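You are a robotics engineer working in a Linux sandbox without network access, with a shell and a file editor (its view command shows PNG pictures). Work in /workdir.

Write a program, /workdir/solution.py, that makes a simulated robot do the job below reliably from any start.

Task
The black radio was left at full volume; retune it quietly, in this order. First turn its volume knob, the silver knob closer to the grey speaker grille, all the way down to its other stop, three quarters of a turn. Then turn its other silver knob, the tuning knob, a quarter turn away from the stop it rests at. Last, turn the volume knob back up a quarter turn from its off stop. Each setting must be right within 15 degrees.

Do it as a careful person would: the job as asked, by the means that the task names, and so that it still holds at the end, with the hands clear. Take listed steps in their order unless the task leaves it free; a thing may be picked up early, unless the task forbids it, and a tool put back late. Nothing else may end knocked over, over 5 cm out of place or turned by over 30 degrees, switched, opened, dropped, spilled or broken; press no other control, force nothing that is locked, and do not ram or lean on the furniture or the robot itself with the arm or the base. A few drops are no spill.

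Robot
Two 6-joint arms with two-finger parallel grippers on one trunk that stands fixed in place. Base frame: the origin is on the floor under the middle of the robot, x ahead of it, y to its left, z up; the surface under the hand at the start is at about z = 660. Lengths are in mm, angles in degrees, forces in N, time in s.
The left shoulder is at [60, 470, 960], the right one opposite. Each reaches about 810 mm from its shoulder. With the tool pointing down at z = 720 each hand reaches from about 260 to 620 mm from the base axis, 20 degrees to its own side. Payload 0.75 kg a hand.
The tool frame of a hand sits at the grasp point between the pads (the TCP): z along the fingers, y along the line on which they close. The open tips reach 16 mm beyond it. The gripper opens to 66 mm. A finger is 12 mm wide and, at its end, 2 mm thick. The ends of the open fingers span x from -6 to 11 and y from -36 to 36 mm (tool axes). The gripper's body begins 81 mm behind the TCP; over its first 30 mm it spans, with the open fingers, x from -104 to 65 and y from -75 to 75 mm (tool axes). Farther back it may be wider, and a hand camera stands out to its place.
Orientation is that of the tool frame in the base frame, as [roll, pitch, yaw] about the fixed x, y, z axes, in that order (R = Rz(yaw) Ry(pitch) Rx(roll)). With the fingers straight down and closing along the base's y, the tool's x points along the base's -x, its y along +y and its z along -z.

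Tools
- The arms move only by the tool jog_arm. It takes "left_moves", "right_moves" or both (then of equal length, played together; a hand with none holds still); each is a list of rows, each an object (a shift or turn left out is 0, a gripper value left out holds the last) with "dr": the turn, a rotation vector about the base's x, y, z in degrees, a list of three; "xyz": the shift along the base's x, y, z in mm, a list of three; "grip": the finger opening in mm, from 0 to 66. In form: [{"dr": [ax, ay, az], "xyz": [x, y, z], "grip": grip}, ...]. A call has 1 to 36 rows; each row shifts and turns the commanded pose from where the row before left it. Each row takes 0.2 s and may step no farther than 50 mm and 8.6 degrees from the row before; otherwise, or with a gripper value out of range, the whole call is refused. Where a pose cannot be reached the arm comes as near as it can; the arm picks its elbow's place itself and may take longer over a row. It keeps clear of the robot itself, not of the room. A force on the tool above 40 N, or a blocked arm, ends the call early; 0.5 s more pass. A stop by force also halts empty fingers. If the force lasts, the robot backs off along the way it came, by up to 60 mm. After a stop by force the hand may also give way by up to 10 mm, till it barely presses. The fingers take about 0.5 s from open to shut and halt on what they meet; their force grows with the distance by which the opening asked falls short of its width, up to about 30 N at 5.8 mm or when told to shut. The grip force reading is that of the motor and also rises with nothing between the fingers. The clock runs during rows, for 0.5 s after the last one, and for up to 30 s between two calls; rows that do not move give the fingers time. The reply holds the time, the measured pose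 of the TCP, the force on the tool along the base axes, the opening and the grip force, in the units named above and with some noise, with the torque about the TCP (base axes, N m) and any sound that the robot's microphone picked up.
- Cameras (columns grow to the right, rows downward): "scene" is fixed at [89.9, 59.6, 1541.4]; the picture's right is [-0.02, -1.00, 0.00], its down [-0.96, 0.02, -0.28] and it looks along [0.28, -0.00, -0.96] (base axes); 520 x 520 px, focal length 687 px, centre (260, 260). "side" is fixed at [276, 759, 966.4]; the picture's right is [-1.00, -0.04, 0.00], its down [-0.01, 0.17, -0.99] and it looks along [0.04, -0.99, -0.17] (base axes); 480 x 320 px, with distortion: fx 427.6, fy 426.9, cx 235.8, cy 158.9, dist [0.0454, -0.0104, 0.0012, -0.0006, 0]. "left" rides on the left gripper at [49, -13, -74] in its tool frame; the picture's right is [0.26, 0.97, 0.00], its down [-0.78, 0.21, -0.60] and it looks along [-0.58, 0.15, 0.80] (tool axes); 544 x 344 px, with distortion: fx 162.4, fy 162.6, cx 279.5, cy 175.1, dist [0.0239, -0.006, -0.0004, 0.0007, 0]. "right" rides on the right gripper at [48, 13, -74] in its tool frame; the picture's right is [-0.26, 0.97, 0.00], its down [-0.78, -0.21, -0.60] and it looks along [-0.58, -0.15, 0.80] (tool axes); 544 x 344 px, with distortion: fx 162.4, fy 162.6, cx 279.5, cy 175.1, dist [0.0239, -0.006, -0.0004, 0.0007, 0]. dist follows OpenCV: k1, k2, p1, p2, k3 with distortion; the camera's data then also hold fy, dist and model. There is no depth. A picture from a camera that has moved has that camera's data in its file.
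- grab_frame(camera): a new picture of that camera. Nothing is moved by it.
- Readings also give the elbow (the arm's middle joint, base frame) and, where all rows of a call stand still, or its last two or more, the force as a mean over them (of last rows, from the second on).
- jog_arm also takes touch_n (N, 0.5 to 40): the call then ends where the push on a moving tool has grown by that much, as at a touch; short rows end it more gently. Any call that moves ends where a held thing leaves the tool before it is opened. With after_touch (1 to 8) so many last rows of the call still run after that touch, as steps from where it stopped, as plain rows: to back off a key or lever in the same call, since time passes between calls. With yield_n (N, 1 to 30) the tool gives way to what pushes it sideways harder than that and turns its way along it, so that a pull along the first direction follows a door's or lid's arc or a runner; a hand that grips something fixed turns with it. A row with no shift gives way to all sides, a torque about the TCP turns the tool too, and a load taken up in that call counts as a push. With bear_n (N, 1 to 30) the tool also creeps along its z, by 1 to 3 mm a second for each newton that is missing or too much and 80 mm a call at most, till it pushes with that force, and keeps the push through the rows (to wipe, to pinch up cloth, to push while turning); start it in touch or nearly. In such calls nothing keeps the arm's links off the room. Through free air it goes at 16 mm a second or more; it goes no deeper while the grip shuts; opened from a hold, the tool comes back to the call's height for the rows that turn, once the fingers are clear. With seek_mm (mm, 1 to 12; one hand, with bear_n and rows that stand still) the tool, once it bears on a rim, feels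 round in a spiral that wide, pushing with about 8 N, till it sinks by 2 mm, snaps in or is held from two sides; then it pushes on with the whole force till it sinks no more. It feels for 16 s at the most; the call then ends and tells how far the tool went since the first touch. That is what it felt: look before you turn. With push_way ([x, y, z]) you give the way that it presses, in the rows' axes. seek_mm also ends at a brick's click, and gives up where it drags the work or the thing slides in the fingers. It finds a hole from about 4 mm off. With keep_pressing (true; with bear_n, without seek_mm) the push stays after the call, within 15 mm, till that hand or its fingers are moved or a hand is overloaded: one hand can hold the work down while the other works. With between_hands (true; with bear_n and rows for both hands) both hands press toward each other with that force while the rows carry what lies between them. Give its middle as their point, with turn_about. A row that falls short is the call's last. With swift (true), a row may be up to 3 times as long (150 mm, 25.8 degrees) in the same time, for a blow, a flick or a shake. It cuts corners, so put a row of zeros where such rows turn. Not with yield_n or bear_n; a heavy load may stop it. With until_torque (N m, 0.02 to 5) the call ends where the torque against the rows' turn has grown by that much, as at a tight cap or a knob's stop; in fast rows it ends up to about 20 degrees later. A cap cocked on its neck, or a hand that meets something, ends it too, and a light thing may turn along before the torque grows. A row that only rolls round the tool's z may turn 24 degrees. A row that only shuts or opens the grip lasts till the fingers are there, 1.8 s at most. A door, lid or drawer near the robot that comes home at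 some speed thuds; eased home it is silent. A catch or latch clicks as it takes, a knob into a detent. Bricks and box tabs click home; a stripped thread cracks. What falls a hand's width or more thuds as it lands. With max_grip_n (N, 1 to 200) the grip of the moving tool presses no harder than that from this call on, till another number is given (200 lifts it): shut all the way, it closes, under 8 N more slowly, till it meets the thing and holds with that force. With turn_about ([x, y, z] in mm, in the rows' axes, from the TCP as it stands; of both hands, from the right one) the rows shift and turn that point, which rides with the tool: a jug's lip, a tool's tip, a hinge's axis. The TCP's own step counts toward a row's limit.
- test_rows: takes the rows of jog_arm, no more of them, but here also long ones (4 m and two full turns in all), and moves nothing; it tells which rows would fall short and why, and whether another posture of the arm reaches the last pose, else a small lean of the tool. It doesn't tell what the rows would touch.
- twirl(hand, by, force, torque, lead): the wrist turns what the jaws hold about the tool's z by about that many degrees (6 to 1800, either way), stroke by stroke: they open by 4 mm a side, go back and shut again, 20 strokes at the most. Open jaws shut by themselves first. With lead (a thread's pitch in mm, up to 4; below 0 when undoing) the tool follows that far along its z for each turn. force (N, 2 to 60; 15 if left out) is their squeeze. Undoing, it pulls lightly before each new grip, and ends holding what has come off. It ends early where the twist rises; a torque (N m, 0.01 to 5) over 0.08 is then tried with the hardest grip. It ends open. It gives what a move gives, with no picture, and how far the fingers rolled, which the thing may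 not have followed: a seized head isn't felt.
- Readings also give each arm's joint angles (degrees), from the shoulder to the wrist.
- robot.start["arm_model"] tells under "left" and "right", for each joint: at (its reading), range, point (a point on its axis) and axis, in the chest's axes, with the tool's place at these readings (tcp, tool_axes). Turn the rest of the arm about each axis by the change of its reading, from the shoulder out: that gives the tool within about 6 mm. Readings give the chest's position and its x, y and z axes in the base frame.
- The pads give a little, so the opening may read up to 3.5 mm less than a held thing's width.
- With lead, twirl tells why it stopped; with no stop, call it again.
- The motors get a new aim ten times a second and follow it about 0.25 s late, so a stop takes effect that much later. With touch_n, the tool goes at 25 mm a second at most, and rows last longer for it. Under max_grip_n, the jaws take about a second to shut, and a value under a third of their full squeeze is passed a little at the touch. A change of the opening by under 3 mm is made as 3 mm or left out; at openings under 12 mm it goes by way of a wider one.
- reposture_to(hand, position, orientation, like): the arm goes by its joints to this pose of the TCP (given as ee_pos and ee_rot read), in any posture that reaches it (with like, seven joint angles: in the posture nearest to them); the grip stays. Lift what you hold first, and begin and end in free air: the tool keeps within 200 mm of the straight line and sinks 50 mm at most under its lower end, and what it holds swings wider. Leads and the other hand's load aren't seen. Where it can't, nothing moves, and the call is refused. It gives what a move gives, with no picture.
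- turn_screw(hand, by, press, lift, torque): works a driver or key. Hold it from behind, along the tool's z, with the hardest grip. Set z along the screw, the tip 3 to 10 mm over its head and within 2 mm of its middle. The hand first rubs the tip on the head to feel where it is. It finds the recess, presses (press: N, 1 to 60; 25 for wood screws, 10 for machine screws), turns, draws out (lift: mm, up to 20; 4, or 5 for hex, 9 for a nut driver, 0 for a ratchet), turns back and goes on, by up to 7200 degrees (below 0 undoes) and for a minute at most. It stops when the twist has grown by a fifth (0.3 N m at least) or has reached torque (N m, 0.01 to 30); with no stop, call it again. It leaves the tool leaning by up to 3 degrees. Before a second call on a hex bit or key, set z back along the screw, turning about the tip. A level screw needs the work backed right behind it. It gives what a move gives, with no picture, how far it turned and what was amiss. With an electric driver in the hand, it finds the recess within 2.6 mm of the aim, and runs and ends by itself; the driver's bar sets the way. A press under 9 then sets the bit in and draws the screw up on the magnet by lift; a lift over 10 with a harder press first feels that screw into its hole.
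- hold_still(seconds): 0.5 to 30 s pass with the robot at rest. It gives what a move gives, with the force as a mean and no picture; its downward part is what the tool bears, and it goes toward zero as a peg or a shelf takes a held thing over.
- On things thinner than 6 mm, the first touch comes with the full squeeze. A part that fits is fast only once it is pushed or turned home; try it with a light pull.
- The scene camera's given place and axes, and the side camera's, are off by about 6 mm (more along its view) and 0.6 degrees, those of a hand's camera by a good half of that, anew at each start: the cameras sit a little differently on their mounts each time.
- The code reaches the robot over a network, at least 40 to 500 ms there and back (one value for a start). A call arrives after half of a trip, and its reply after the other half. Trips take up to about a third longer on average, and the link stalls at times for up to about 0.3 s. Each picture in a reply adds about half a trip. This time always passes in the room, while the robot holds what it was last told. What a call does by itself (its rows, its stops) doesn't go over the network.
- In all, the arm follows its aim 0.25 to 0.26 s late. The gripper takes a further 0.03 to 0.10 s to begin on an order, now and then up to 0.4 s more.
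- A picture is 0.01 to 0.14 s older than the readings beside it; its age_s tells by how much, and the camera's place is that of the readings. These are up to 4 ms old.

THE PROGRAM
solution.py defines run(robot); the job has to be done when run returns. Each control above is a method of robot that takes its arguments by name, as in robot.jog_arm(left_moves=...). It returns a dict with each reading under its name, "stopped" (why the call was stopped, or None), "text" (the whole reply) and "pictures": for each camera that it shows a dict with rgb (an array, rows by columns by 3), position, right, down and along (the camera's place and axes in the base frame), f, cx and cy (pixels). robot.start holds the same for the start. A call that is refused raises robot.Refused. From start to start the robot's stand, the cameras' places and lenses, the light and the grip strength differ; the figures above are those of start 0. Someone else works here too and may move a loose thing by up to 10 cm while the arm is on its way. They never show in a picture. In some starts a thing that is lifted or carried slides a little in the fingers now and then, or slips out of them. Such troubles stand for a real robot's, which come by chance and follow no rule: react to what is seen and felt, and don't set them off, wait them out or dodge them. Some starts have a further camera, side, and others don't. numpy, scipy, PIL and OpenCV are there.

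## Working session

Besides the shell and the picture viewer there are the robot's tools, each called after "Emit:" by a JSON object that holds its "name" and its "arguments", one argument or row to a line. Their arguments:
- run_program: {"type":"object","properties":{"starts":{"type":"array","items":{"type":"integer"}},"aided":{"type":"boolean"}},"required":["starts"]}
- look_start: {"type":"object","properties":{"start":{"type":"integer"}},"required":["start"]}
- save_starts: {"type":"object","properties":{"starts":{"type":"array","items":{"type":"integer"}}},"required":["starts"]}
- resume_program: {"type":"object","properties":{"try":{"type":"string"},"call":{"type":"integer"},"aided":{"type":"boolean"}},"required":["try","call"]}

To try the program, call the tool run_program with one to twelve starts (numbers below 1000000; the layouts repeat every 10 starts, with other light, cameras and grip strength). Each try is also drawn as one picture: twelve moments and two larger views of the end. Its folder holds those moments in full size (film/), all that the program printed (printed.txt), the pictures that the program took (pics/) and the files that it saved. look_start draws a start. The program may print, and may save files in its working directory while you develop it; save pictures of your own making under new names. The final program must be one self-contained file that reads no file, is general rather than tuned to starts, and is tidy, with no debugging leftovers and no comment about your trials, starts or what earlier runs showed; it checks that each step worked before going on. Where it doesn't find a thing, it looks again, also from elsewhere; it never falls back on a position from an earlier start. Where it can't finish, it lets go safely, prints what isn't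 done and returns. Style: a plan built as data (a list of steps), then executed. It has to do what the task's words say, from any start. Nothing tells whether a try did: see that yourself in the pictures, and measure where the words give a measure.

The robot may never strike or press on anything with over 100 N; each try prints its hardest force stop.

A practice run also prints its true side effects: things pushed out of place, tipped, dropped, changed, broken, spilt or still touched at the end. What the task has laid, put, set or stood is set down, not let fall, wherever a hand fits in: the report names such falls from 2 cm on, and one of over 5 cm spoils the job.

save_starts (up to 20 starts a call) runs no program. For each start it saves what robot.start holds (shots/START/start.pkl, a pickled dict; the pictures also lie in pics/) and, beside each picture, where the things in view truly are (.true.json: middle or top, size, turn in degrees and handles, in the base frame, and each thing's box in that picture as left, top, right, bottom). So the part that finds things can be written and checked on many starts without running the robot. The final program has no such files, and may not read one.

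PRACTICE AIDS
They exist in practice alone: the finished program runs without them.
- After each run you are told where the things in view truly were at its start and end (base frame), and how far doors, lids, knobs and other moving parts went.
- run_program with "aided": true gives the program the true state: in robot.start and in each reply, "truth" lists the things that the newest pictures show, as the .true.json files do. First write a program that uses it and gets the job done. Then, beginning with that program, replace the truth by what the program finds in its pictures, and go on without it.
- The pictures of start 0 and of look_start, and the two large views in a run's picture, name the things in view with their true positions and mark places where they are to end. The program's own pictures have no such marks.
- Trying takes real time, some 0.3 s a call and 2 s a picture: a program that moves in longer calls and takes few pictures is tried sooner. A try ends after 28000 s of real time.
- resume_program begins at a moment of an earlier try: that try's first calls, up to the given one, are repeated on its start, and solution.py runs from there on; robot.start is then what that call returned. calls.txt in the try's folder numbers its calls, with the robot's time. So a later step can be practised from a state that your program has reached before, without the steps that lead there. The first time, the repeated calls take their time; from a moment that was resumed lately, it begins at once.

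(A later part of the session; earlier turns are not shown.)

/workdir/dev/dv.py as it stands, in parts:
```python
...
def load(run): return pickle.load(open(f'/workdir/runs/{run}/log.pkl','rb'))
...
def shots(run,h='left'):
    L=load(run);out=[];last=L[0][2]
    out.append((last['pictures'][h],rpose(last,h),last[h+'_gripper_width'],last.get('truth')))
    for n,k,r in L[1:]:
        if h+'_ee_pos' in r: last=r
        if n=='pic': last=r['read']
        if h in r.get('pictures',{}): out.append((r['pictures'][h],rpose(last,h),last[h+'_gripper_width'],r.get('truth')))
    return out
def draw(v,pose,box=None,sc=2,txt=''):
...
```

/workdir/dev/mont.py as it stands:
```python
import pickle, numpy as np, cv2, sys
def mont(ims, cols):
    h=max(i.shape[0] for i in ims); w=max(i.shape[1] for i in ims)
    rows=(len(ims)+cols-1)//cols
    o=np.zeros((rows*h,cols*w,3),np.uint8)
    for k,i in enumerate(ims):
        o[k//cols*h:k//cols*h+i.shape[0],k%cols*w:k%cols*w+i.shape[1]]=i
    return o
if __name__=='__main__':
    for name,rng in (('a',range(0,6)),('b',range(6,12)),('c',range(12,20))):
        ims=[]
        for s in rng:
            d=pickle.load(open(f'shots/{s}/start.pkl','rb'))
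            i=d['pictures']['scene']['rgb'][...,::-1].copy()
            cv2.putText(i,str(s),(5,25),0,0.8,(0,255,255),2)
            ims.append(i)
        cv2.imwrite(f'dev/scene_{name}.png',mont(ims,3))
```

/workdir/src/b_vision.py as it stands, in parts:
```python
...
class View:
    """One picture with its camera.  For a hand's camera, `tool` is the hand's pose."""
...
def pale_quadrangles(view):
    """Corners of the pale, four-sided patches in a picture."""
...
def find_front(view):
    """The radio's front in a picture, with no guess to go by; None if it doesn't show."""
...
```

Emit:
{"name": "run_program", "arguments": {
  "starts": [21,22,23,24,25,26,27,28,29,30,31,32]
}}

```text
start 21: the program ran to its end; ended at 229 s after 166 calls; force stops 0; side effects: none; picture: runs/008_start21/film.png
truly, at the start (base frame, mm): radio volume knob middle [511.0, 98.0, 716.0], turned to 270.0 degrees (shut 0.0, open 270.0); radio tuning knob middle [511.0, 51.0, 716.0], turned to 0.0 degrees (shut 0.0, open 270.0); dog towel middle [362.0, -272.0, 671.0], its own corners [[222.0, -171.0, 663.0], [220.0, -179.0, 669.0], [216.0, -185.0, 675.0], [235.0, -170.0, 680.0]], 26% lying open; radio middle [562.0, 150.0, 756.0], turned -90.0 degrees; lift table top middle [500.0, 50.0, 638.0], slid to -0.0 (shut 0.0, open 300.0); pin brush middle [616.0, -245.0, 678.0], turned -20.0 degrees
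truly, at the end (base frame, mm): radio volume knob middle [508.0, 98.0, 716.0], turned to 89.6 degrees (shut 0.0, open 270.0); radio tuning knob middle [508.0, 52.0, 716.0], turned to 90.2 degrees (shut 0.0, open 270.0); radio middle [560.0, 150.0, 756.0], turned -90.0 degrees; dog towel middle [362.0, -272.0, 671.0], its own corners [[222.0, -171.0, 663.0], [220.0, -179.0, 669.0], [216.0, -185.0, 675.0], [235.0, -170.0, 680.0]], 26% lying open; lift table top middle [500.0, 50.0, 638.0], slid to -0.0 (shut 0.0, open 300.0); pin brush middle [616.0, -245.0, 678.0], turned -20.0 degrees
truly, parts that move: radio volume knob turns from 0 (shut) to 270 (open) degrees: 270 at the start, -0 to 270 on the way, 89.6 at the end; radio tuning knob turns from 0 (shut) to 270 (open) degrees: 0 at the start, 0 to 90.9 on the way, 90.2 at the end; lift table top slides from 0 (shut) to 300 (open) mm: -0 at the start, -0 to -0 on the way, -0 at the end
Done: the radio is retuned and its volume is a quarter turn up.

start 22: the program ran to its end; ended at 222 s after 168 calls; force stops 0; side effects: none; picture: runs/008_start22/film.png
truly, at the start (base frame, mm): radio volume knob middle [511.0, 48.0, 716.0], turned to 270.0 degrees (shut 0.0, open 270.0); radio tuning knob middle [511.0, 1.0, 716.0], turned to 0.0 degrees (shut 0.0, open 270.0); radio middle [562.0, 100.0, 756.0], turned -90.0 degrees; dog towel middle [362.0, -322.0, 671.0], its own corners [[222.0, -221.0, 663.0], [220.0, -229.0, 669.0], [216.0, -235.0, 675.0], [235.0, -220.0, 680.0]], 26% lying open; lift table top middle [500.0, 0.0, 638.0], slid to -0.0 (shut 0.0, open 300.0); pin brush middle [616.0, -295.0, 678.0], turned -20.0 degrees
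truly, at the end (base frame, mm): radio volume knob middle [511.0, 45.0, 716.0], turned to 90.5 degrees (shut 0.0, open 270.0); radio tuning knob middle [512.0, -1.0, 716.0], turned to 90.2 degrees (shut 0.0, open 270.0); dog towel middle [362.0, -322.0, 671.0], its own corners [[222.0, -221.0, 663.0], [220.0, -229.0, 669.0], [216.0, -235.0, 675.0], [235.0, -220.0, 680.0]], 26% lying open; radio middle [562.0, 98.0, 756.0], turned -89.0 degrees; lift table top middle [500.0, 0.0, 638.0], slid to -0.0 (shut 0.0, open 300.0); pin brush middle [616.0, -295.0, 678.0], turned -20.0 degrees
truly, parts that move: radio volume knob turns from 0 (shut) to 270 (open) degrees: 270 at the start, -0 to 270 on the way, 90.5 at the end; radio tuning knob turns from 0 (shut) to 270 (open) degrees: 0 at the start, 0 to 90.5 on the way, 90.2 at the end; lift table top slides from 0 (shut) to 300 (open) mm: -0 at the start, -0 to -0 on the way, -0 at the end
Done: the radio is retuned and its volume is a quarter turn up.

start 23: the program ran to its end; ended at 259 s after 205 calls; force stops 0; side effects: none; picture: runs/008_start23/film.png
truly, at the start (base frame, mm): radio volume knob middle [461.0, 48.0, 716.0], turned to 270.0 degrees (shut 0.0, open 270.0); radio tuning knob middle [461.0, 1.0, 716.0], turned to 0.0 degrees (shut 0.0, open 270.0); radio middle [512.0, 100.0, 756.0], turned -90.0 degrees; lift table top middle [450.0, 0.0, 638.0], slid to -0.0 (shut 0.0, open 300.0); dog towel middle [312.0, -322.0, 671.0], its own corners [[172.0, -221.0, 663.0], [170.0, -229.0, 669.0], [166.0, -235.0, 675.0], [185.0, -220.0, 680.0]], 26% lying open; pin brush middle [566.0, -295.0, 678.0], turned -20.0 degrees
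truly, at the end (base frame, mm): radio volume knob middle [457.0, 48.0, 716.0], turned to 90.2 degrees (shut 0.0, open 270.0); radio tuning knob middle [456.0, 1.0, 716.0], turned to 89.8 degrees (shut 0.0, open 270.0); radio middle [508.0, 100.0, 756.0], turned -90.0 degrees; dog towel middle [312.0, -322.0, 671.0], its own corners [[172.0, -221.0, 663.0], [170.0, -229.0, 669.0], [166.0, -235.0, 675.0], [185.0, -220.0, 680.0]], 26% lying open; lift table top middle [450.0, 0.0, 638.0], slid to -0.0 (shut 0.0, open 300.0); pin brush middle [566.0, -295.0, 678.0], turned -20.0 degrees
truly, parts that move: radio volume knob turns from 0 (shut) to 270 (open) degrees: 270 at the start, -0 to 270 on the way, 90.2 at the end; radio tuning knob turns from 0 (shut) to 270 (open) degrees: 0 at the start, 0 to 89.8 on the way, 89.8 at the end; lift table top slides from 0 (shut) to 300 (open) mm: -0 at the start, -0 to -0 on the way, -0 at the end
Done: the radio is retuned and its volume is a quarter turn up.

start 24: the program ran to its end; ended at 240 s after 161 calls; force stops 0; side effects: none; picture: runs/008_start24/film.png
truly, at the start (base frame, mm): radio volume knob middle [511.0, 98.0, 716.0], turned to 270.0 degrees (shut 0.0, open 270.0); radio tuning knob middle [511.0, 51.0, 716.0], turned to 0.0 degrees (shut 0.0, open 270.0); radio middle [562.0, 150.0, 756.0], turned -90.0 degrees; dog towel middle [362.0, -272.0, 671.0], its own corners [[222.0, -171.0, 663.0], [220.0, -179.0, 669.0], [216.0, -185.0, 675.0], [235.0, -170.0, 680.0]], 26% lying open; lift table top middle [500.0, 50.0, 638.0], slid to -0.0 (shut 0.0, open 300.0); pin brush middle [616.0, -245.0, 678.0], turned -20.0 degrees
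truly, at the end (base frame, mm): radio volume knob middle [509.0, 98.0, 716.0], turned to 89.9 degrees (shut 0.0, open 270.0); radio tuning knob middle [508.0, 51.0, 716.0], turned to 90.1 degrees (shut 0.0, open 270.0); radio middle [560.0, 150.0, 756.0], turned -90.0 degrees; dog towel middle [362.0, -272.0, 671.0], its own corners [[222.0, -171.0, 663.0], [220.0, -179.0, 669.0], [216.0, -185.0, 675.0], [235.0, -170.0, 680.0]], 26% lying open; lift table top middle [500.0, 50.0, 638.0], slid to -0.0 (shut 0.0, open 300.0); pin brush middle [616.0, -245.0, 678.0], turned -20.0 degrees
truly, parts that move: radio volume knob turns from 0 (shut) to 270 (open) degrees: 270 at the start, -0 to 270 on the way, 89.9 at the end; radio tuning knob turns from 0 (shut) to 270 (open) degrees: 0 at the start, 0 to 91.5 on the way, 90.1 at the end; lift table top slides from 0 (shut) to 300 (open) mm: -0 at the start, -0 to -0 on the way, -0 at the end
Done: the radio is retuned and its volume is a quarter turn up.

start 25: the program ran to its end; ended at 263 s after 167 calls; force stops 0; side effects: none; picture: runs/008_start25/film.png
truly, at the start (base frame, mm): radio volume knob middle [511.0, 48.0, 716.0], turned to 270.0 degrees (shut 0.0, open 270.0); radio tuning knob middle [511.0, 1.0, 716.0], turned to 0.0 degrees (shut 0.0, open 270.0); radio middle [562.0, 100.0, 756.0], turned -90.0 degrees; lift table top middle [500.0, 0.0, 638.0], slid to -0.0 (shut 0.0, open 300.0); dog towel middle [362.0, -322.0, 671.0], its own corners [[222.0, -220.0, 663.0], [220.0, -229.0, 669.0], [216.0, -235.0, 675.0], [235.0, -220.0, 680.0]], 26% lying open; pin brush middle [616.0, -295.0, 678.0], turned -20.0 degrees
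truly, at the end (base frame, mm): radio volume knob middle [508.0, 48.0, 716.0], turned to 90.5 degrees (shut 0.0, open 270.0); radio tuning knob middle [508.0, 2.0, 716.0], turned to 89.9 degrees (shut 0.0, open 270.0); dog towel middle [362.0, -322.0, 671.0], its own corners [[222.0, -220.0, 663.0], [220.0, -229.0, 669.0], [216.0, -235.0, 675.0], [235.0, -220.0, 680.0]], 26% lying open; radio middle [560.0, 100.0, 756.0], turned -90.0 degrees; lift table top middle [500.0, 0.0, 638.0], slid to -0.0 (shut 0.0, open 300.0); pin brush middle [616.0, -295.0, 678.0], turned -20.0 degrees
truly, parts that move: radio volume knob turns from 0 (shut) to 270 (open) degrees: 270 at the start, -0 to 270 on the way, 90.5 at the end; radio tuning knob turns from 0 (shut) to 270 (open) degrees: 0 at the start, 0 to 93 on the way, 89.9 at the end; lift table top slides from 0 (shut) to 300 (open) mm: -0 at the start, -0 to -0 on the way, -0 at the end
Done: the radio is retuned and its volume is a quarter turn up.

start 26: the program ran to its end; ended at 247 s after 179 calls; force stops 0; side effects: none; picture: runs/008_start26/film.png
truly, at the start (base frame, mm): radio volume knob middle [461.0, 48.0, 716.0], turned to 270.0 degrees (shut 0.0, open 270.0); radio tuning knob middle [461.0, 1.0, 716.0], turned to 0.0 degrees (shut 0.0, open 270.0); radio middle [512.0, 100.0, 756.0], turned -90.0 degrees; lift table top middle [450.0, 0.0, 638.0], slid to -0.0 (shut 0.0, open 300.0); dog towel middle [312.0, -322.0, 671.0], its own corners [[172.0, -221.0, 663.0], [170.0, -229.0, 669.0], [166.0, -235.0, 675.0], [185.0, -220.0, 680.0]], 26% lying open; pin brush middle [566.0, -295.0, 678.0], turned -20.0 degrees
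truly, at the end (base frame, mm): radio volume knob middle [459.0, 48.0, 716.0], turned to 89.8 degrees (shut 0.0, open 270.0); radio tuning knob middle [458.0, 1.0, 716.0], turned to 90.1 degrees (shut 0.0, open 270.0); radio middle [510.0, 100.0, 756.0], turned -90.0 degrees; dog towel middle [312.0, -322.0, 671.0], its own corners [[172.0, -221.0, 663.0], [170.0, -229.0, 669.0], [166.0, -235.0, 675.0], [185.0, -220.0, 680.0]], 26% lying open; lift table top middle [450.0, 0.0, 638.0], slid to -0.0 (shut 0.0, open 300.0); pin brush middle [566.0, -295.0, 678.0], turned -20.0 degrees
truly, parts that move: radio volume knob turns from 0 (shut) to 270 (open) degrees: 270 at the start, -0 to 270 on the way, 89.8 at the end; radio tuning knob turns from 0 (shut) to 270 (open) degrees: 0 at the start, 0 to 90.2 on the way, 90.1 at the end; lift table top slides from 0 (shut) to 300 (open) mm: -0 at the start, -0 to -0 on the way, -0 at the end
Done: the radio is retuned and its volume is a quarter turn up.

start 27: the program ran to its end; ended at 267 s after 189 calls; force stops 0; side effects: none; picture: runs/008_start27/film.png
truly, at the start (base frame, mm): radio volume knob middle [511.0, 98.0, 716.0], turned to 270.0 degrees (shut 0.0, open 270.0); radio tuning knob middle [511.0, 51.0, 716.0], turned to 0.0 degrees (shut 0.0, open 270.0); radio middle [562.0, 150.0, 756.0], turned -90.0 degrees; dog towel middle [362.0, -272.0, 671.0], its own corners [[222.0, -170.0, 663.0], [220.0, -179.0, 669.0], [216.0, -185.0, 675.0], [235.0, -170.0, 680.0]], 26% lying open; lift table top middle [500.0, 50.0, 638.0], slid to -0.0 (shut 0.0, open 300.0); pin brush middle [616.0, -245.0, 678.0], turned -20.0 degrees
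truly, at the end (base frame, mm): radio volume knob middle [508.0, 98.0, 716.0], turned to 90.4 degrees (shut 0.0, open 270.0); radio tuning knob middle [508.0, 52.0, 716.0], turned to 90.1 degrees (shut 0.0, open 270.0); radio middle [560.0, 150.0, 756.0], turned -90.0 degrees; dog towel middle [362.0, -272.0, 671.0], its own corners [[222.0, -170.0, 663.0], [220.0, -179.0, 669.0], [216.0, -185.0, 675.0], [235.0, -170.0, 680.0]], 26% lying open; lift table top middle [500.0, 50.0, 638.0], slid to -0.0 (shut 0.0, open 300.0); pin brush middle [616.0, -245.0, 678.0], turned -20.0 degrees
truly, parts that move: radio volume knob turns from 0 (shut) to 270 (open) degrees: 270 at the start, -0 to 270 on the way, 90.4 at the end; radio tuning knob turns from 0 (shut) to 270 (open) degrees: 0 at the start, 0 to 90.4 on the way, 90.1 at the end; lift table top slides from 0 (shut) to 300 (open) mm: -0 at the start, -0 to -0 on the way, -0 at the end
Done: the radio is retuned and its volume is a quarter turn up.

start 28: the program ran to its end; ended at 241 s after 181 calls; force stops 0; side effects: none; picture: runs/008_start28/film.png
truly, at the start (base frame, mm): radio volume knob middle [511.0, 48.0, 716.0], turned to 270.0 degrees (shut 0.0, open 270.0); radio tuning knob middle [511.0, 1.0, 716.0], turned to 0.0 degrees (shut 0.0, open 270.0); radio middle [562.0, 100.0, 756.0], turned -90.0 degrees; dog towel middle [362.0, -322.0, 671.0], its own corners [[222.0, -221.0, 663.0], [220.0, -229.0, 669.0], [216.0, -235.0, 675.0], [235.0, -220.0, 680.0]], 26% lying open; lift table top middle [500.0, 0.0, 638.0], slid to -0.0 (shut 0.0, open 300.0); pin brush middle [616.0, -295.0, 678.0], turned -20.0 degrees
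truly, at the end (base frame, mm): radio volume knob middle [508.0, 48.0, 716.0], turned to 90.4 degrees (shut 0.0, open 270.0); radio tuning knob middle [507.0, 1.0, 716.0], turned to 89.8 degrees (shut 0.0, open 270.0); dog towel middle [362.0, -322.0, 671.0], its own corners [[222.0, -221.0, 663.0], [220.0, -229.0, 669.0], [216.0, -235.0, 675.0], [235.0, -220.0, 680.0]], 26% lying open; radio middle [559.0, 100.0, 756.0], turned -90.0 degrees; lift table top middle [500.0, 0.0, 638.0], slid to -0.0 (shut 0.0, open 300.0); pin brush middle [616.0, -295.0, 678.0], turned -20.0 degrees
truly, parts that move: radio volume knob turns from 0 (shut) to 270 (open) degrees: 270 at the start, -0 to 270 on the way, 90.4 at the end; radio tuning knob turns from 0 (shut) to 270 (open) degrees: 0 at the start, 0 to 89.8 on the way, 89.8 at the end; lift table top slides from 0 (shut) to 300 (open) mm: -0 at the start, -0 to -0 on the way, -0 at the end
Done: the radio is retuned and its volume is a quarter turn up.

start 29: the program ran to its end; ended at 259 s after 181 calls; force stops 0; side effects: none; picture: runs/008_start29/film.png
truly, at the start (base frame, mm): radio volume knob middle [461.0, 48.0, 716.0], turned to 270.0 degrees (shut 0.0, open 270.0); radio tuning knob middle [461.0, 1.0, 716.0], turned to 0.0 degrees (shut 0.0, open 270.0); radio middle [512.0, 100.0, 756.0], turned -90.0 degrees; dog towel middle [312.0, -322.0, 671.0], its own corners [[172.0, -221.0, 663.0], [170.0, -229.0, 669.0], [166.0, -235.0, 675.0], [185.0, -220.0, 680.0]], 26% lying open; pin brush middle [566.0, -295.0, 678.0], turned -20.0 degrees; lift table top middle [450.0, 0.0, 638.0], slid to -0.0 (shut 0.0, open 300.0)
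truly, at the end (base frame, mm): radio volume knob middle [458.0, 48.0, 716.0], turned to 90.0 degrees (shut 0.0, open 270.0); radio tuning knob middle [458.0, 1.0, 716.0], turned to 90.2 degrees (shut 0.0, open 270.0); radio middle [510.0, 100.0, 756.0], turned -90.0 degrees; dog towel middle [312.0, -322.0, 671.0], its own corners [[172.0, -221.0, 663.0], [170.0, -229.0, 669.0], [166.0, -235.0, 675.0], [185.0, -220.0, 680.0]], 26% lying open; lift table top middle [450.0, 0.0, 638.0], slid to -0.0 (shut 0.0, open 300.0); pin brush middle [566.0, -295.0, 678.0], turned -20.0 degrees
truly, parts that move: radio volume knob turns from 0 (shut) to 270 (open) degrees: 270 at the start, -0 to 270 on the way, 90 at the end; radio tuning knob turns from 0 (shut) to 270 (open) degrees: 0 at the start, 0 to 90.5 on the way, 90.2 at the end; lift table top slides from 0 (shut) to 300 (open) mm: -0 at the start, -0 to -0 on the way, -0 at the end
Done: the radio is retuned and its volume is a quarter turn up.

start 30: the program ran to its end; ended at 295 s after 191 calls; force stops 0; side effects: none; picture: runs/008_start30/film.png
truly, at the start (base frame, mm): radio volume knob middle [461.0, 48.0, 716.0], turned to 270.0 degrees (shut 0.0, open 270.0); radio tuning knob middle [461.0, 1.0, 716.0], turned to 0.0 degrees (shut 0.0, open 270.0); radio middle [512.0, 100.0, 756.0], turned -90.0 degrees; dog towel middle [312.0, -322.0, 671.0], its own corners [[172.0, -221.0, 663.0], [170.0, -229.0, 669.0], [166.0, -235.0, 675.0], [185.0, -220.0, 680.0]], 26% lying open; pin brush middle [566.0, -295.0, 678.0], turned -20.0 degrees; lift table top middle [450.0, 0.0, 638.0], slid to -0.0 (shut 0.0, open 300.0)
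truly, at the end (base frame, mm): radio volume knob middle [458.0, 48.0, 716.0], turned to 90.4 degrees (shut 0.0, open 270.0); radio tuning knob middle [458.0, 1.0, 716.0], turned to 90.1 degrees (shut 0.0, open 270.0); radio middle [509.0, 99.0, 756.0], turned -90.0 degrees; dog towel middle [312.0, -322.0, 671.0], its own corners [[172.0, -221.0, 663.0], [170.0, -229.0, 669.0], [166.0, -235.0, 675.0], [185.0, -220.0, 680.0]], 26% lying open; lift table top middle [450.0, 0.0, 638.0], slid to -0.0 (shut 0.0, open 300.0); pin brush middle [566.0, -295.0, 678.0], turned -20.0 degrees
truly, parts that move: radio volume knob turns from 0 (shut) to 270 (open) degrees: 270 at the start, -0 to 270 on the way, 90.4 at the end; radio tuning knob turns from 0 (shut) to 270 (open) degrees: 0 at the start, 0 to 90.3 on the way, 90.1 at the end; lift table top slides from 0 (shut) to 300 (open) mm: -0 at the start, -0 to -0 on the way, -0 at the end
Done: the radio is retuned and its volume is a quarter turn up.

start 31: the program ran to its end; ended at 236 s after 171 calls; force stops 0; side effects: none; picture: runs/008_start31/film.png
truly, at the start (base frame, mm): radio volume knob middle [511.0, 98.0, 716.0], turned to 270.0 degrees (shut 0.0, open 270.0); radio tuning knob middle [511.0, 51.0, 716.0], turned to 0.0 degrees (shut 0.0, open 270.0); radio middle [562.0, 150.0, 756.0], turned -90.0 degrees; dog towel middle [362.0, -272.0, 671.0], its own corners [[222.0, -170.0, 663.0], [220.0, -179.0, 669.0], [216.0, -185.0, 675.0], [235.0, -170.0, 680.0]], 26% lying open; lift table top middle [500.0, 50.0, 638.0], slid to -0.0 (shut 0.0, open 300.0)
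truly, at the end (base frame, mm): radio volume knob middle [508.0, 98.0, 716.0], turned to 89.5 degrees (shut 0.0, open 270.0); radio tuning knob middle [508.0, 52.0, 716.0], turned to 89.8 degrees (shut 0.0, open 270.0); radio middle [560.0, 150.0, 756.0], turned -90.0 degrees; dog towel middle [362.0, -272.0, 671.0], its own corners [[222.0, -170.0, 663.0], [220.0, -179.0, 669.0], [216.0, -185.0, 675.0], [235.0, -170.0, 680.0]], 26% lying open; lift table top middle [500.0, 50.0, 638.0], slid to -0.0 (shut 0.0, open 300.0); pin brush middle [616.0, -245.0, 678.0], turned -20.0 degrees
truly, parts that move: radio volume knob turns from 0 (shut) to 270 (open) degrees: 270 at the start, -0 to 270 on the way, 89.5 at the end; radio tuning knob turns from 0 (shut) to 270 (open) degrees: 0 at the start, 0 to 94.7 on the way, 89.8 at the end; lift table top slides from 0 (shut) to 300 (open) mm: -0 at the start, -0 to -0 on the way, -0 at the end
Done: the radio is retuned and its volume is a quarter turn up.

start 32: the program ran to its end; ended at 262 s after 177 calls; force stops 0; side effects: none; picture: runs/008_start32/film.png
truly, at the start (base frame, mm): radio volume knob middle [511.0, 48.0, 716.0], turned to 270.0 degrees (shut 0.0, open 270.0); radio tuning knob middle [511.0, 1.0, 716.0], turned to 0.0 degrees (shut 0.0, open 270.0); radio middle [562.0, 100.0, 756.0], turned -90.0 degrees; dog towel middle [362.0, -322.0, 671.0], its own corners [[222.0, -221.0, 663.0], [220.0, -229.0, 669.0], [216.0, -235.0, 675.0], [235.0, -220.0, 680.0]], 26% lying open; lift table top middle [500.0, 0.0, 638.0], slid to -0.0 (shut 0.0, open 300.0); pin brush middle [616.0, -295.0, 678.0], turned -20.0 degrees
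truly, at the end (base frame, mm): radio volume knob middle [508.0, 47.0, 716.0], turned to 90.3 degrees (shut 0.0, open 270.0); radio tuning knob middle [508.0, 0.0, 716.0], turned to 90.2 degrees (shut 0.0, open 270.0); dog towel middle [362.0, -322.0, 671.0], its own corners [[222.0, -221.0, 663.0], [220.0, -229.0, 669.0], [216.0, -235.0, 675.0], [235.0, -220.0, 680.0]], 26% lying open; radio middle [559.0, 99.0, 756.0], turned -90.0 degrees; lift table top middle [500.0, 0.0, 638.0], slid to -0.0 (shut 0.0, open 300.0); pin brush middle [616.0, -295.0, 678.0], turned -20.0 degrees
truly, parts that move: radio volume knob turns from 0 (shut) to 270 (open) degrees: 270 at the start, -0 to 270 on the way, 90.3 at the end; radio tuning knob turns from 0 (shut) to 270 (open) degrees: 0 at the start, 0 to 90.5 on the way, 90.2 at the end; lift table top slides from 0 (shut) to 300 (open) mm: -0 at the start, -0 to -0 on the way, -0 at the end
Done: the radio is retuned and its volume is a quarter turn up.
```

```bash
cd /workdir/dev; python3 an.py '008_*'; cat > an2.py <<'E'
import pickle,sys,glob,numpy as np
np.set_printoptions(precision=1,suppress=True,linewidth=200)
for d in sorted(glob.glob(f'/workdir/runs/{sys.argv[1]}')):
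    TR=pickle.load(open(d+'/tr.pkl','rb'));L=pickle.load(open(d+'/log.pkl','rb'))
    looks=sum(1 for n,k,r in L[:TR[0]['i']] if n=='grab_frame')
    J=np.array([r['left_joint angles'] for n,k,r in L if 'left_joint angles' in r])
    M=np.array([t['miss'] for t in TR if t.get('stage')==4])
    runs=[];c=0
    for a,b in zip(TR,TR[1:]):
        c=c+1 if a.get('stage')==b.get('stage')!=1 and not any(k.get('max_grip_n') for n,k,r in L[a['i']:b['i']]) else 0
        runs.append(c)
    print(d[14:],'looks',looks,'shoulder',J[:,1].max(),'q6',J[:,6].max(),'hold miss',M.min(0),M.max(0),'max refix',max(runs),'short',sum('out of reach' in r.get('text','') for n,k,r in L[1:]),'first',[round(t['ptr'],1) for t in TR[:2]])
E
python3 an2.py '008_*'; python3 an.py -v 008_start22
```

```text
008_start21 pics 34 lost 0 minmatch 0.72 0.50 maxF 23 width 27.0-28.1 strokes 15 vp unread 0 / 11 mount [-0.4  1.2 -2. ] [('tuning', 24, 0.0), ('volume', 24, 0.0)]
008_start22 pics 32 lost 0 minmatch 0.86 0.75 maxF 23 width 26.6-28.0 strokes 13 vp unread 0 / 10 mount [-1.6 -1.8  1.6] [('tuning', 30, -15.0), ('tuning', 30, -10.0), ('volume', 24, 0.0)]
008_start23 pics 42 lost 0 minmatch 0.76 0.72 maxF 24 width 27.0-27.9 strokes 15 vp unread 0 / 12 mount [ 4.6 -1.4  0.6] [('tuning', 30, 0.0), ('volume', 24, 0.0), ('volume', 27, 0.0), ('volume', 30, 0.0)]
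008_start24 pics 30 lost 0 minmatch 0.76 0.74 maxF 25 width 27.3-27.8 strokes 14 vp unread 0 / 10 mount [ 4.8 -1.6 -4.2] [('tuning', 24, 0.0), ('volume', 24, 0.0)]
008_start25 pics 35 lost 0 minmatch 0.77 0.56 maxF 27 width 26.8-27.8 strokes 14 vp unread 0 / 11 mount [ 1.8 -0.6 -1.4] [('tuning', 27, -15.0), ('tuning', 27, -10.0), ('volume', 24, 0.0)]
008_start26 pics 37 lost 0 minmatch 0.79 0.71 maxF 25 width 27.0-27.8 strokes 15 vp unread 0 / 12 mount [-2.  -1.4  4.2] [('tuning', 27, 0.0), ('volume', 24, -5.0), ('volume', 24, 0.0), ('volume', 27, 0.0)]
008_start27 pics 39 lost 0 minmatch 0.82 0.69 maxF 24 width 26.8-27.8 strokes 15 vp unread 0 / 12 mount [ 4.6 -5.  -5.6] [('tuning', 24, 0.0), ('volume', 24, 0.0)]
008_start28 pics 38 lost 0 minmatch 0.82 0.64 maxF 24 width 27.0-28.6 strokes 14 vp unread 0 / 12 mount [ 1.6 -1.8 -0.6] [('tuning', 30, -10.0), ('volume', 24, 0.0)]
008_start29 pics 37 lost 0 minmatch 0.85 0.72 maxF 22 width 26.9-28.5 strokes 15 vp unread 0 / 11 mount [1.  1.  0.4] [('tuning', 30, 0.0), ('volume', 24, 0.0), ('volume', 30, 0.0)]
008_start30 pics 41 lost 0 minmatch 0.73 0.72 maxF 27 width 27.0-28.1 strokes 15 vp unread 0 / 12 mount [ 0.2 -1.  -4.4] [('tuning', 27, 0.0), ('volume', 24, 0.0), ('volume', 27, 0.0)]
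008_start31 pics 35 lost 0 minmatch 0.78 0.58 maxF 22 width 26.7-27.6 strokes 15 vp unread 0 / 11 mount [ 2.4 -0.  -0.2] [('tuning', 24, 0.0), ('volume', 24, 0.0)]
008_start32 pics 35 lost 0 minmatch 0.81 0.58 maxF 24 width 26.8-28.0 strokes 15 vp unread 0 / 11 mount [ 0.2 -1.6 -1.2] [('tuning', 27, -15.0), ('tuning', 27, -10.0), ('volume', 24, 0.0)]
008_start21 looks 2 shoulder 65.5 q6 165.4 hold miss [-1.4 -2.1 -1.9] [2.2 1.9 1.3] max refix 0 short 0 first [np.float64(271.1), np.float64(358.7)]
008_start22 looks 2 shoulder 67.6 q6 152.2 hold miss [-0.6 -1.  -2.9] [1.4 3.2 1.6] max refix 1 short 0 first [np.float64(270.0), np.float64(358.4)]
008_start23 looks 2 shoulder 67.6 q6 160.2 hold miss [-1.1 -3.3 -4.7] [2.5 2.3 3.3] max refix 1 short 0 first [np.float64(269.9), np.float64(-0.2)]
008_start24 looks 2 shoulder 65.2 q6 162.6 hold miss [-1.5 -1.4 -2.2] [1.  1.5 0.8] max refix 0 short 0 first [np.float64(270.1), np.float64(358.8)]
008_start25 looks 2 shoulder 68.2 q6 159.8 hold miss [-2.1 -1.5 -3.7] [2.2 2.3 1.3] max refix 1 short 0 first [np.float64(272.1), np.float64(359.6)]
008_start26 looks 3 shoulder 67.5 q6 164.7 hold miss [-1.  -1.6 -1.6] [1.8 1.5 2.5] max refix 0 short 0 first [np.float64(271.4), np.float64(358.9)]
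008_start27 looks 2 shoulder 64.3 q6 165.5 hold miss [-1.1 -1.5 -3.4] [2.1 3.4 1.4] max refix 1 short 0 first [np.float64(269.6), np.float64(358.7)]
008_start28 looks 2 shoulder 68.6 q6 152.6 hold miss [-1.  -2.7 -2.3] [1.8 1.5 4.4] max refix 1 short 0 first [np.float64(271.0), np.float64(358.9)]
008_start29 looks 3 shoulder 66.1 q6 157.4 hold miss [-1.1 -2.2 -1.9] [1.8 0.9 2.9] max refix 1 short 0 first [np.float64(270.7), np.float64(358.5)]
008_start30 looks 2 shoulder 67.8 q6 162.1 hold miss [-1.9 -1.9 -2.9] [0.7 2.  1.4] max refix 1 short 0 first [np.float64(270.3), np.float64(358.7)]
008_start31 looks 2 shoulder 65.2 q6 165.7 hold miss [-1.2 -1.4 -2.6] [1.2 2.5 0.9] max refix 1 short 0 first [np.float64(270.5), np.float64(358.8)]
008_start32 looks 2 shoulder 67.6 q6 157.5 hold miss [-1.4 -1.9 -1.5] [2.6 2.  3. ] max refix 1 short 0 first [np.float64(270.5), np.float64(357.9)]
008_start22 pics 32 lost 0 minmatch 0.86 0.75 maxF 23 width 26.6-28.0 strokes 13 vp unread 0 / 10 mount [-1.6 -1.8  1.6] [('tuning', 30, -15.0), ('tuning', 30, -10.0), ('volume', 24, 0.0)]
   11 v 1 R 270 None [ 1.8 -1.2  5.9] 0.7/1.00 1.0/0.97 1.0/0.97 0.8/0.99
   13 t 1 R 358 None [0.9 1.3 2.4] 0.7/1.00 1.0/0.97 1.0/0.97 0.8/0.99
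   15 v 1 R 269 None [1.2 0.9 2.6] 0.7/1.00 1.0/0.94 1.0/0.89 0.8/0.96
   19 v 2 R 270 None [-1.2  0.1 -5.7] 0.6/1.00 1.0/0.92 0.7/1.00 0.7/0.97
   23 v 3 R 268 None [ 1.3  1.1 -1.2] 0.5/1.00 1.0/1.00 0.2/1.00 0.6/1.00
   27 v 4 R 270 None [-0.6  0.5 -2.9] 0.3/1.00 1.0/0.92 0.0/0.00 0.4/0.95
   30 v 4 - 270 None [-0.4 -0.4 -0.4] 0.3/1.00 1.0/0.94 0.0/0.00 0.4/0.97
   38 v 4 - 230 None [ 0.1  1.  -0.8] 0.3/1.00 1.0/0.89 0.0/0.00 0.4/0.94
   46 v 4 R 195 None [-0.1 -0.5  1.6] 0.3/1.00 1.0/0.94 0.0/1.00 0.4/0.97
   54 v 4 R 150 None [-0.5  0.7 -0.3] 0.3/1.00 1.0/0.89 0.0/0.00 0.4/0.94
   62 v 4 R 105 None [ 1.1  0.2 -0.7] 0.3/1.00 1.0/0.92 0.0/0.00 0.4/0.95
   70 v 4 R 60 None [-0.5  0.4 -1.8] 0.3/1.00 1.0/0.94 0.0/0.00 0.4/0.97
   78 v 4 R 24 None [-0.6  3.2 -2.2] 0.3/0.94 1.0/0.89 0.0/0.00 0.4/0.91
   81 v 4 R 24 None [-0.3  1.3 -1.1] 0.3/1.00 1.0/0.89 0.0/0.00 0.4/0.94
   88 v 1 R -0 None [  0.1   3.7 -16. ] 0.7/1.00 1.0/0.94 1.0/0.92 0.8/0.96
   90 t 1 R 358 None [ -3.1  10.6 -21.4] 0.4/1.00 1.0/1.00 1.0/0.97 0.7/0.99
   94 t 2 R 359 None [-1.2  1.6 -0.8] 0.2/0.95 0.4/1.00 1.0/0.92 0.4/0.94
   98 t 3 R 359 None [-0.1  1.9 -3.2] 0.2/0.94 0.0/0.00 1.0/0.92 0.3/0.92
   102 t 3 R 361 None [-0.5 -0.4  1.8] 0.1/0.93 0.0/0.00 1.0/0.92 0.3/0.92
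   106 t 4 R 360 None [-0.4 -0.5 -1.2] 0.1/0.93 0.0/0.00 1.0/0.83 0.3/0.86
   114 t 4 R 387 None [-0.4 -0.2 -1.8] 0.2/0.93 0.0/0.00 1.0/0.86 0.3/0.88
   120 t 4 R 417 None [1.4 0.2 0.2] 0.2/0.93 0.0/0.00 1.0/0.86 0.3/0.88
   127 t 1 R 450 None [  1.3   6.3 -20.2] 0.4/1.00 1.0/1.00 1.0/0.94 0.7/0.98
   129 v 1 R 0 None [ -2.2   2.8 -15.2] 0.7/1.00 1.0/0.94 1.0/0.94 0.8/0.97
   133 v 2 R 0 None [ 1.1 -0.4  1.3] 0.6/0.98 1.0/0.94 1.0/0.92 0.8/0.95
   137 v 3 R -2 None [ 0.5  0.6 -1.9] 0.5/0.98 1.0/0.94 1.0/0.89 0.7/0.94
   140 v 4 R -3 None [-0.3  0.5 -0.3] 0.4/0.95 1.0/0.75 0.7/0.92 0.6/0.87
   147 v 4 R 29 None [-0.1  0.3 -1.3] 0.4/0.95 1.0/0.78 0.7/0.96 0.6/0.89
   155 v 4 R 47 None [ 0.8 -1.   0.8] 0.4/0.97 0.9/0.81 0.7/0.92 0.6/0.91
   162 v 1 R 91 None [  2.1   4.8 -14.3] 0.7/1.00 1.0/0.94 1.0/0.94 0.8/0.97
   164 v 1 R 89 None [ -1.7   4.9 -14.8] 0.7/1.00 1.0/0.92 1.0/0.92 0.8/0.96
   166 t 1 R 449 None [ -3.    9.5 -16.7] 0.4/1.00 1.0/1.00 1.0/0.94 0.6/0.98
```

```bash
cd /workdir/dev; cat > an3.py <<'E'
from dv import *
import glob
A=[]
for d in sorted(glob.glob('/workdir/runs/008_*')):
    for t in pickle.load(open(d+'/tr.pkl','rb')):
        A.append((t['stage'],t['grasp'][0]=='tuning',t['fit'][3]['all'],t['fit'][3][t['grasp'][0]]))
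A=np.array(A)
for s in(1,2,3,4):
    for k in(0,1):
        a=A[(A[:,0]==s)&(A[:,1]==k)];print(s,k,len(a),np.percentile(a[:,2],[0,5,50]),np.percentile(a[:,3],[0,5,50]))
ims=[]
for run in('008_start26','008_start29','008_start30'):
    S=shots(run);TR=pickle.load(open(f'/workdir/runs/{run}/tr.pkl','rb'))
    for p,T,w,_ in S[2:4]:
        v=View(p,T,w,TR[0]['mount']);f=find_front(v)
        print(run,len(pale_quadrangles(v)),f and (f.seen,f.matched))
        ims.append(draw(v,f and f.pose,None,1.4,run))
cv2.imwrite('v.png',mont(ims,2))
E
python3 an3.py | sed 's/np.float64//g' | cut -c1-330
```

```text
1 0 90 [0.95 0.96 0.99] [0.92 0.94 0.99]
1 1 45 [0.95 0.95 0.98] [0.86 0.87 0.94]
2 0 31 [0.9  0.91 0.96] [0.89 0.92 0.94]
2 1 21 [0.93 0.94 0.97] [0.92 0.92 0.94]
3 0 32 [0.86 0.92 0.95] [0.83 0.86 0.92]
3 1 26 [0.87 0.9  0.92] [0.86 0.86 0.89]
4 0 141 [0.77 0.82 0.9 ] [0.5  0.61 0.81]
4 1 49 [0.72 0.76 0.85] [0.69 0.73 0.81]
008_start26 20 None
008_start26 18 ({'grille': (1.0), 'volume': (1.0), 'tuning': (1.0), 'all': (1.0)}, {'grille': (1.0), 'volume': (0.8888888888888888), 'tuning': (0.7222222222222222), 'all': (0.9166666666666666)})
008_start29 15 None
008_start29 15 ({'grille': (1.0), 'volume': (0.9166666666666666), 'tuning': (1.0), 'all': (0.9821428571428571)}, {'grille': (1.0), 'volume': (0.9393939393939394), 'tuning': (0.8611111111111112), 'all': (0.9575757575757575)})
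008_start30 19 ({'grille': (1.0), 'volume': (1.0), 'tuning': (1.0), 'all': (1.0)}, {'grille': (1.0), 'volume': (0.9166666666666666), 'tuning': (0.8333333333333334), 'all': (0.9464285714285714)})
008_start30 19 ({'grille': (0.7291666666666666), 'volume': (1.0), 'tuning': (1.0), 'all': (0.8452380952380952)}, {'grille': (1.0), 'volume': (0.9722222222222222), 'tuning': (0.8888888888888888), 'all': (0.9647887323943662)})
```

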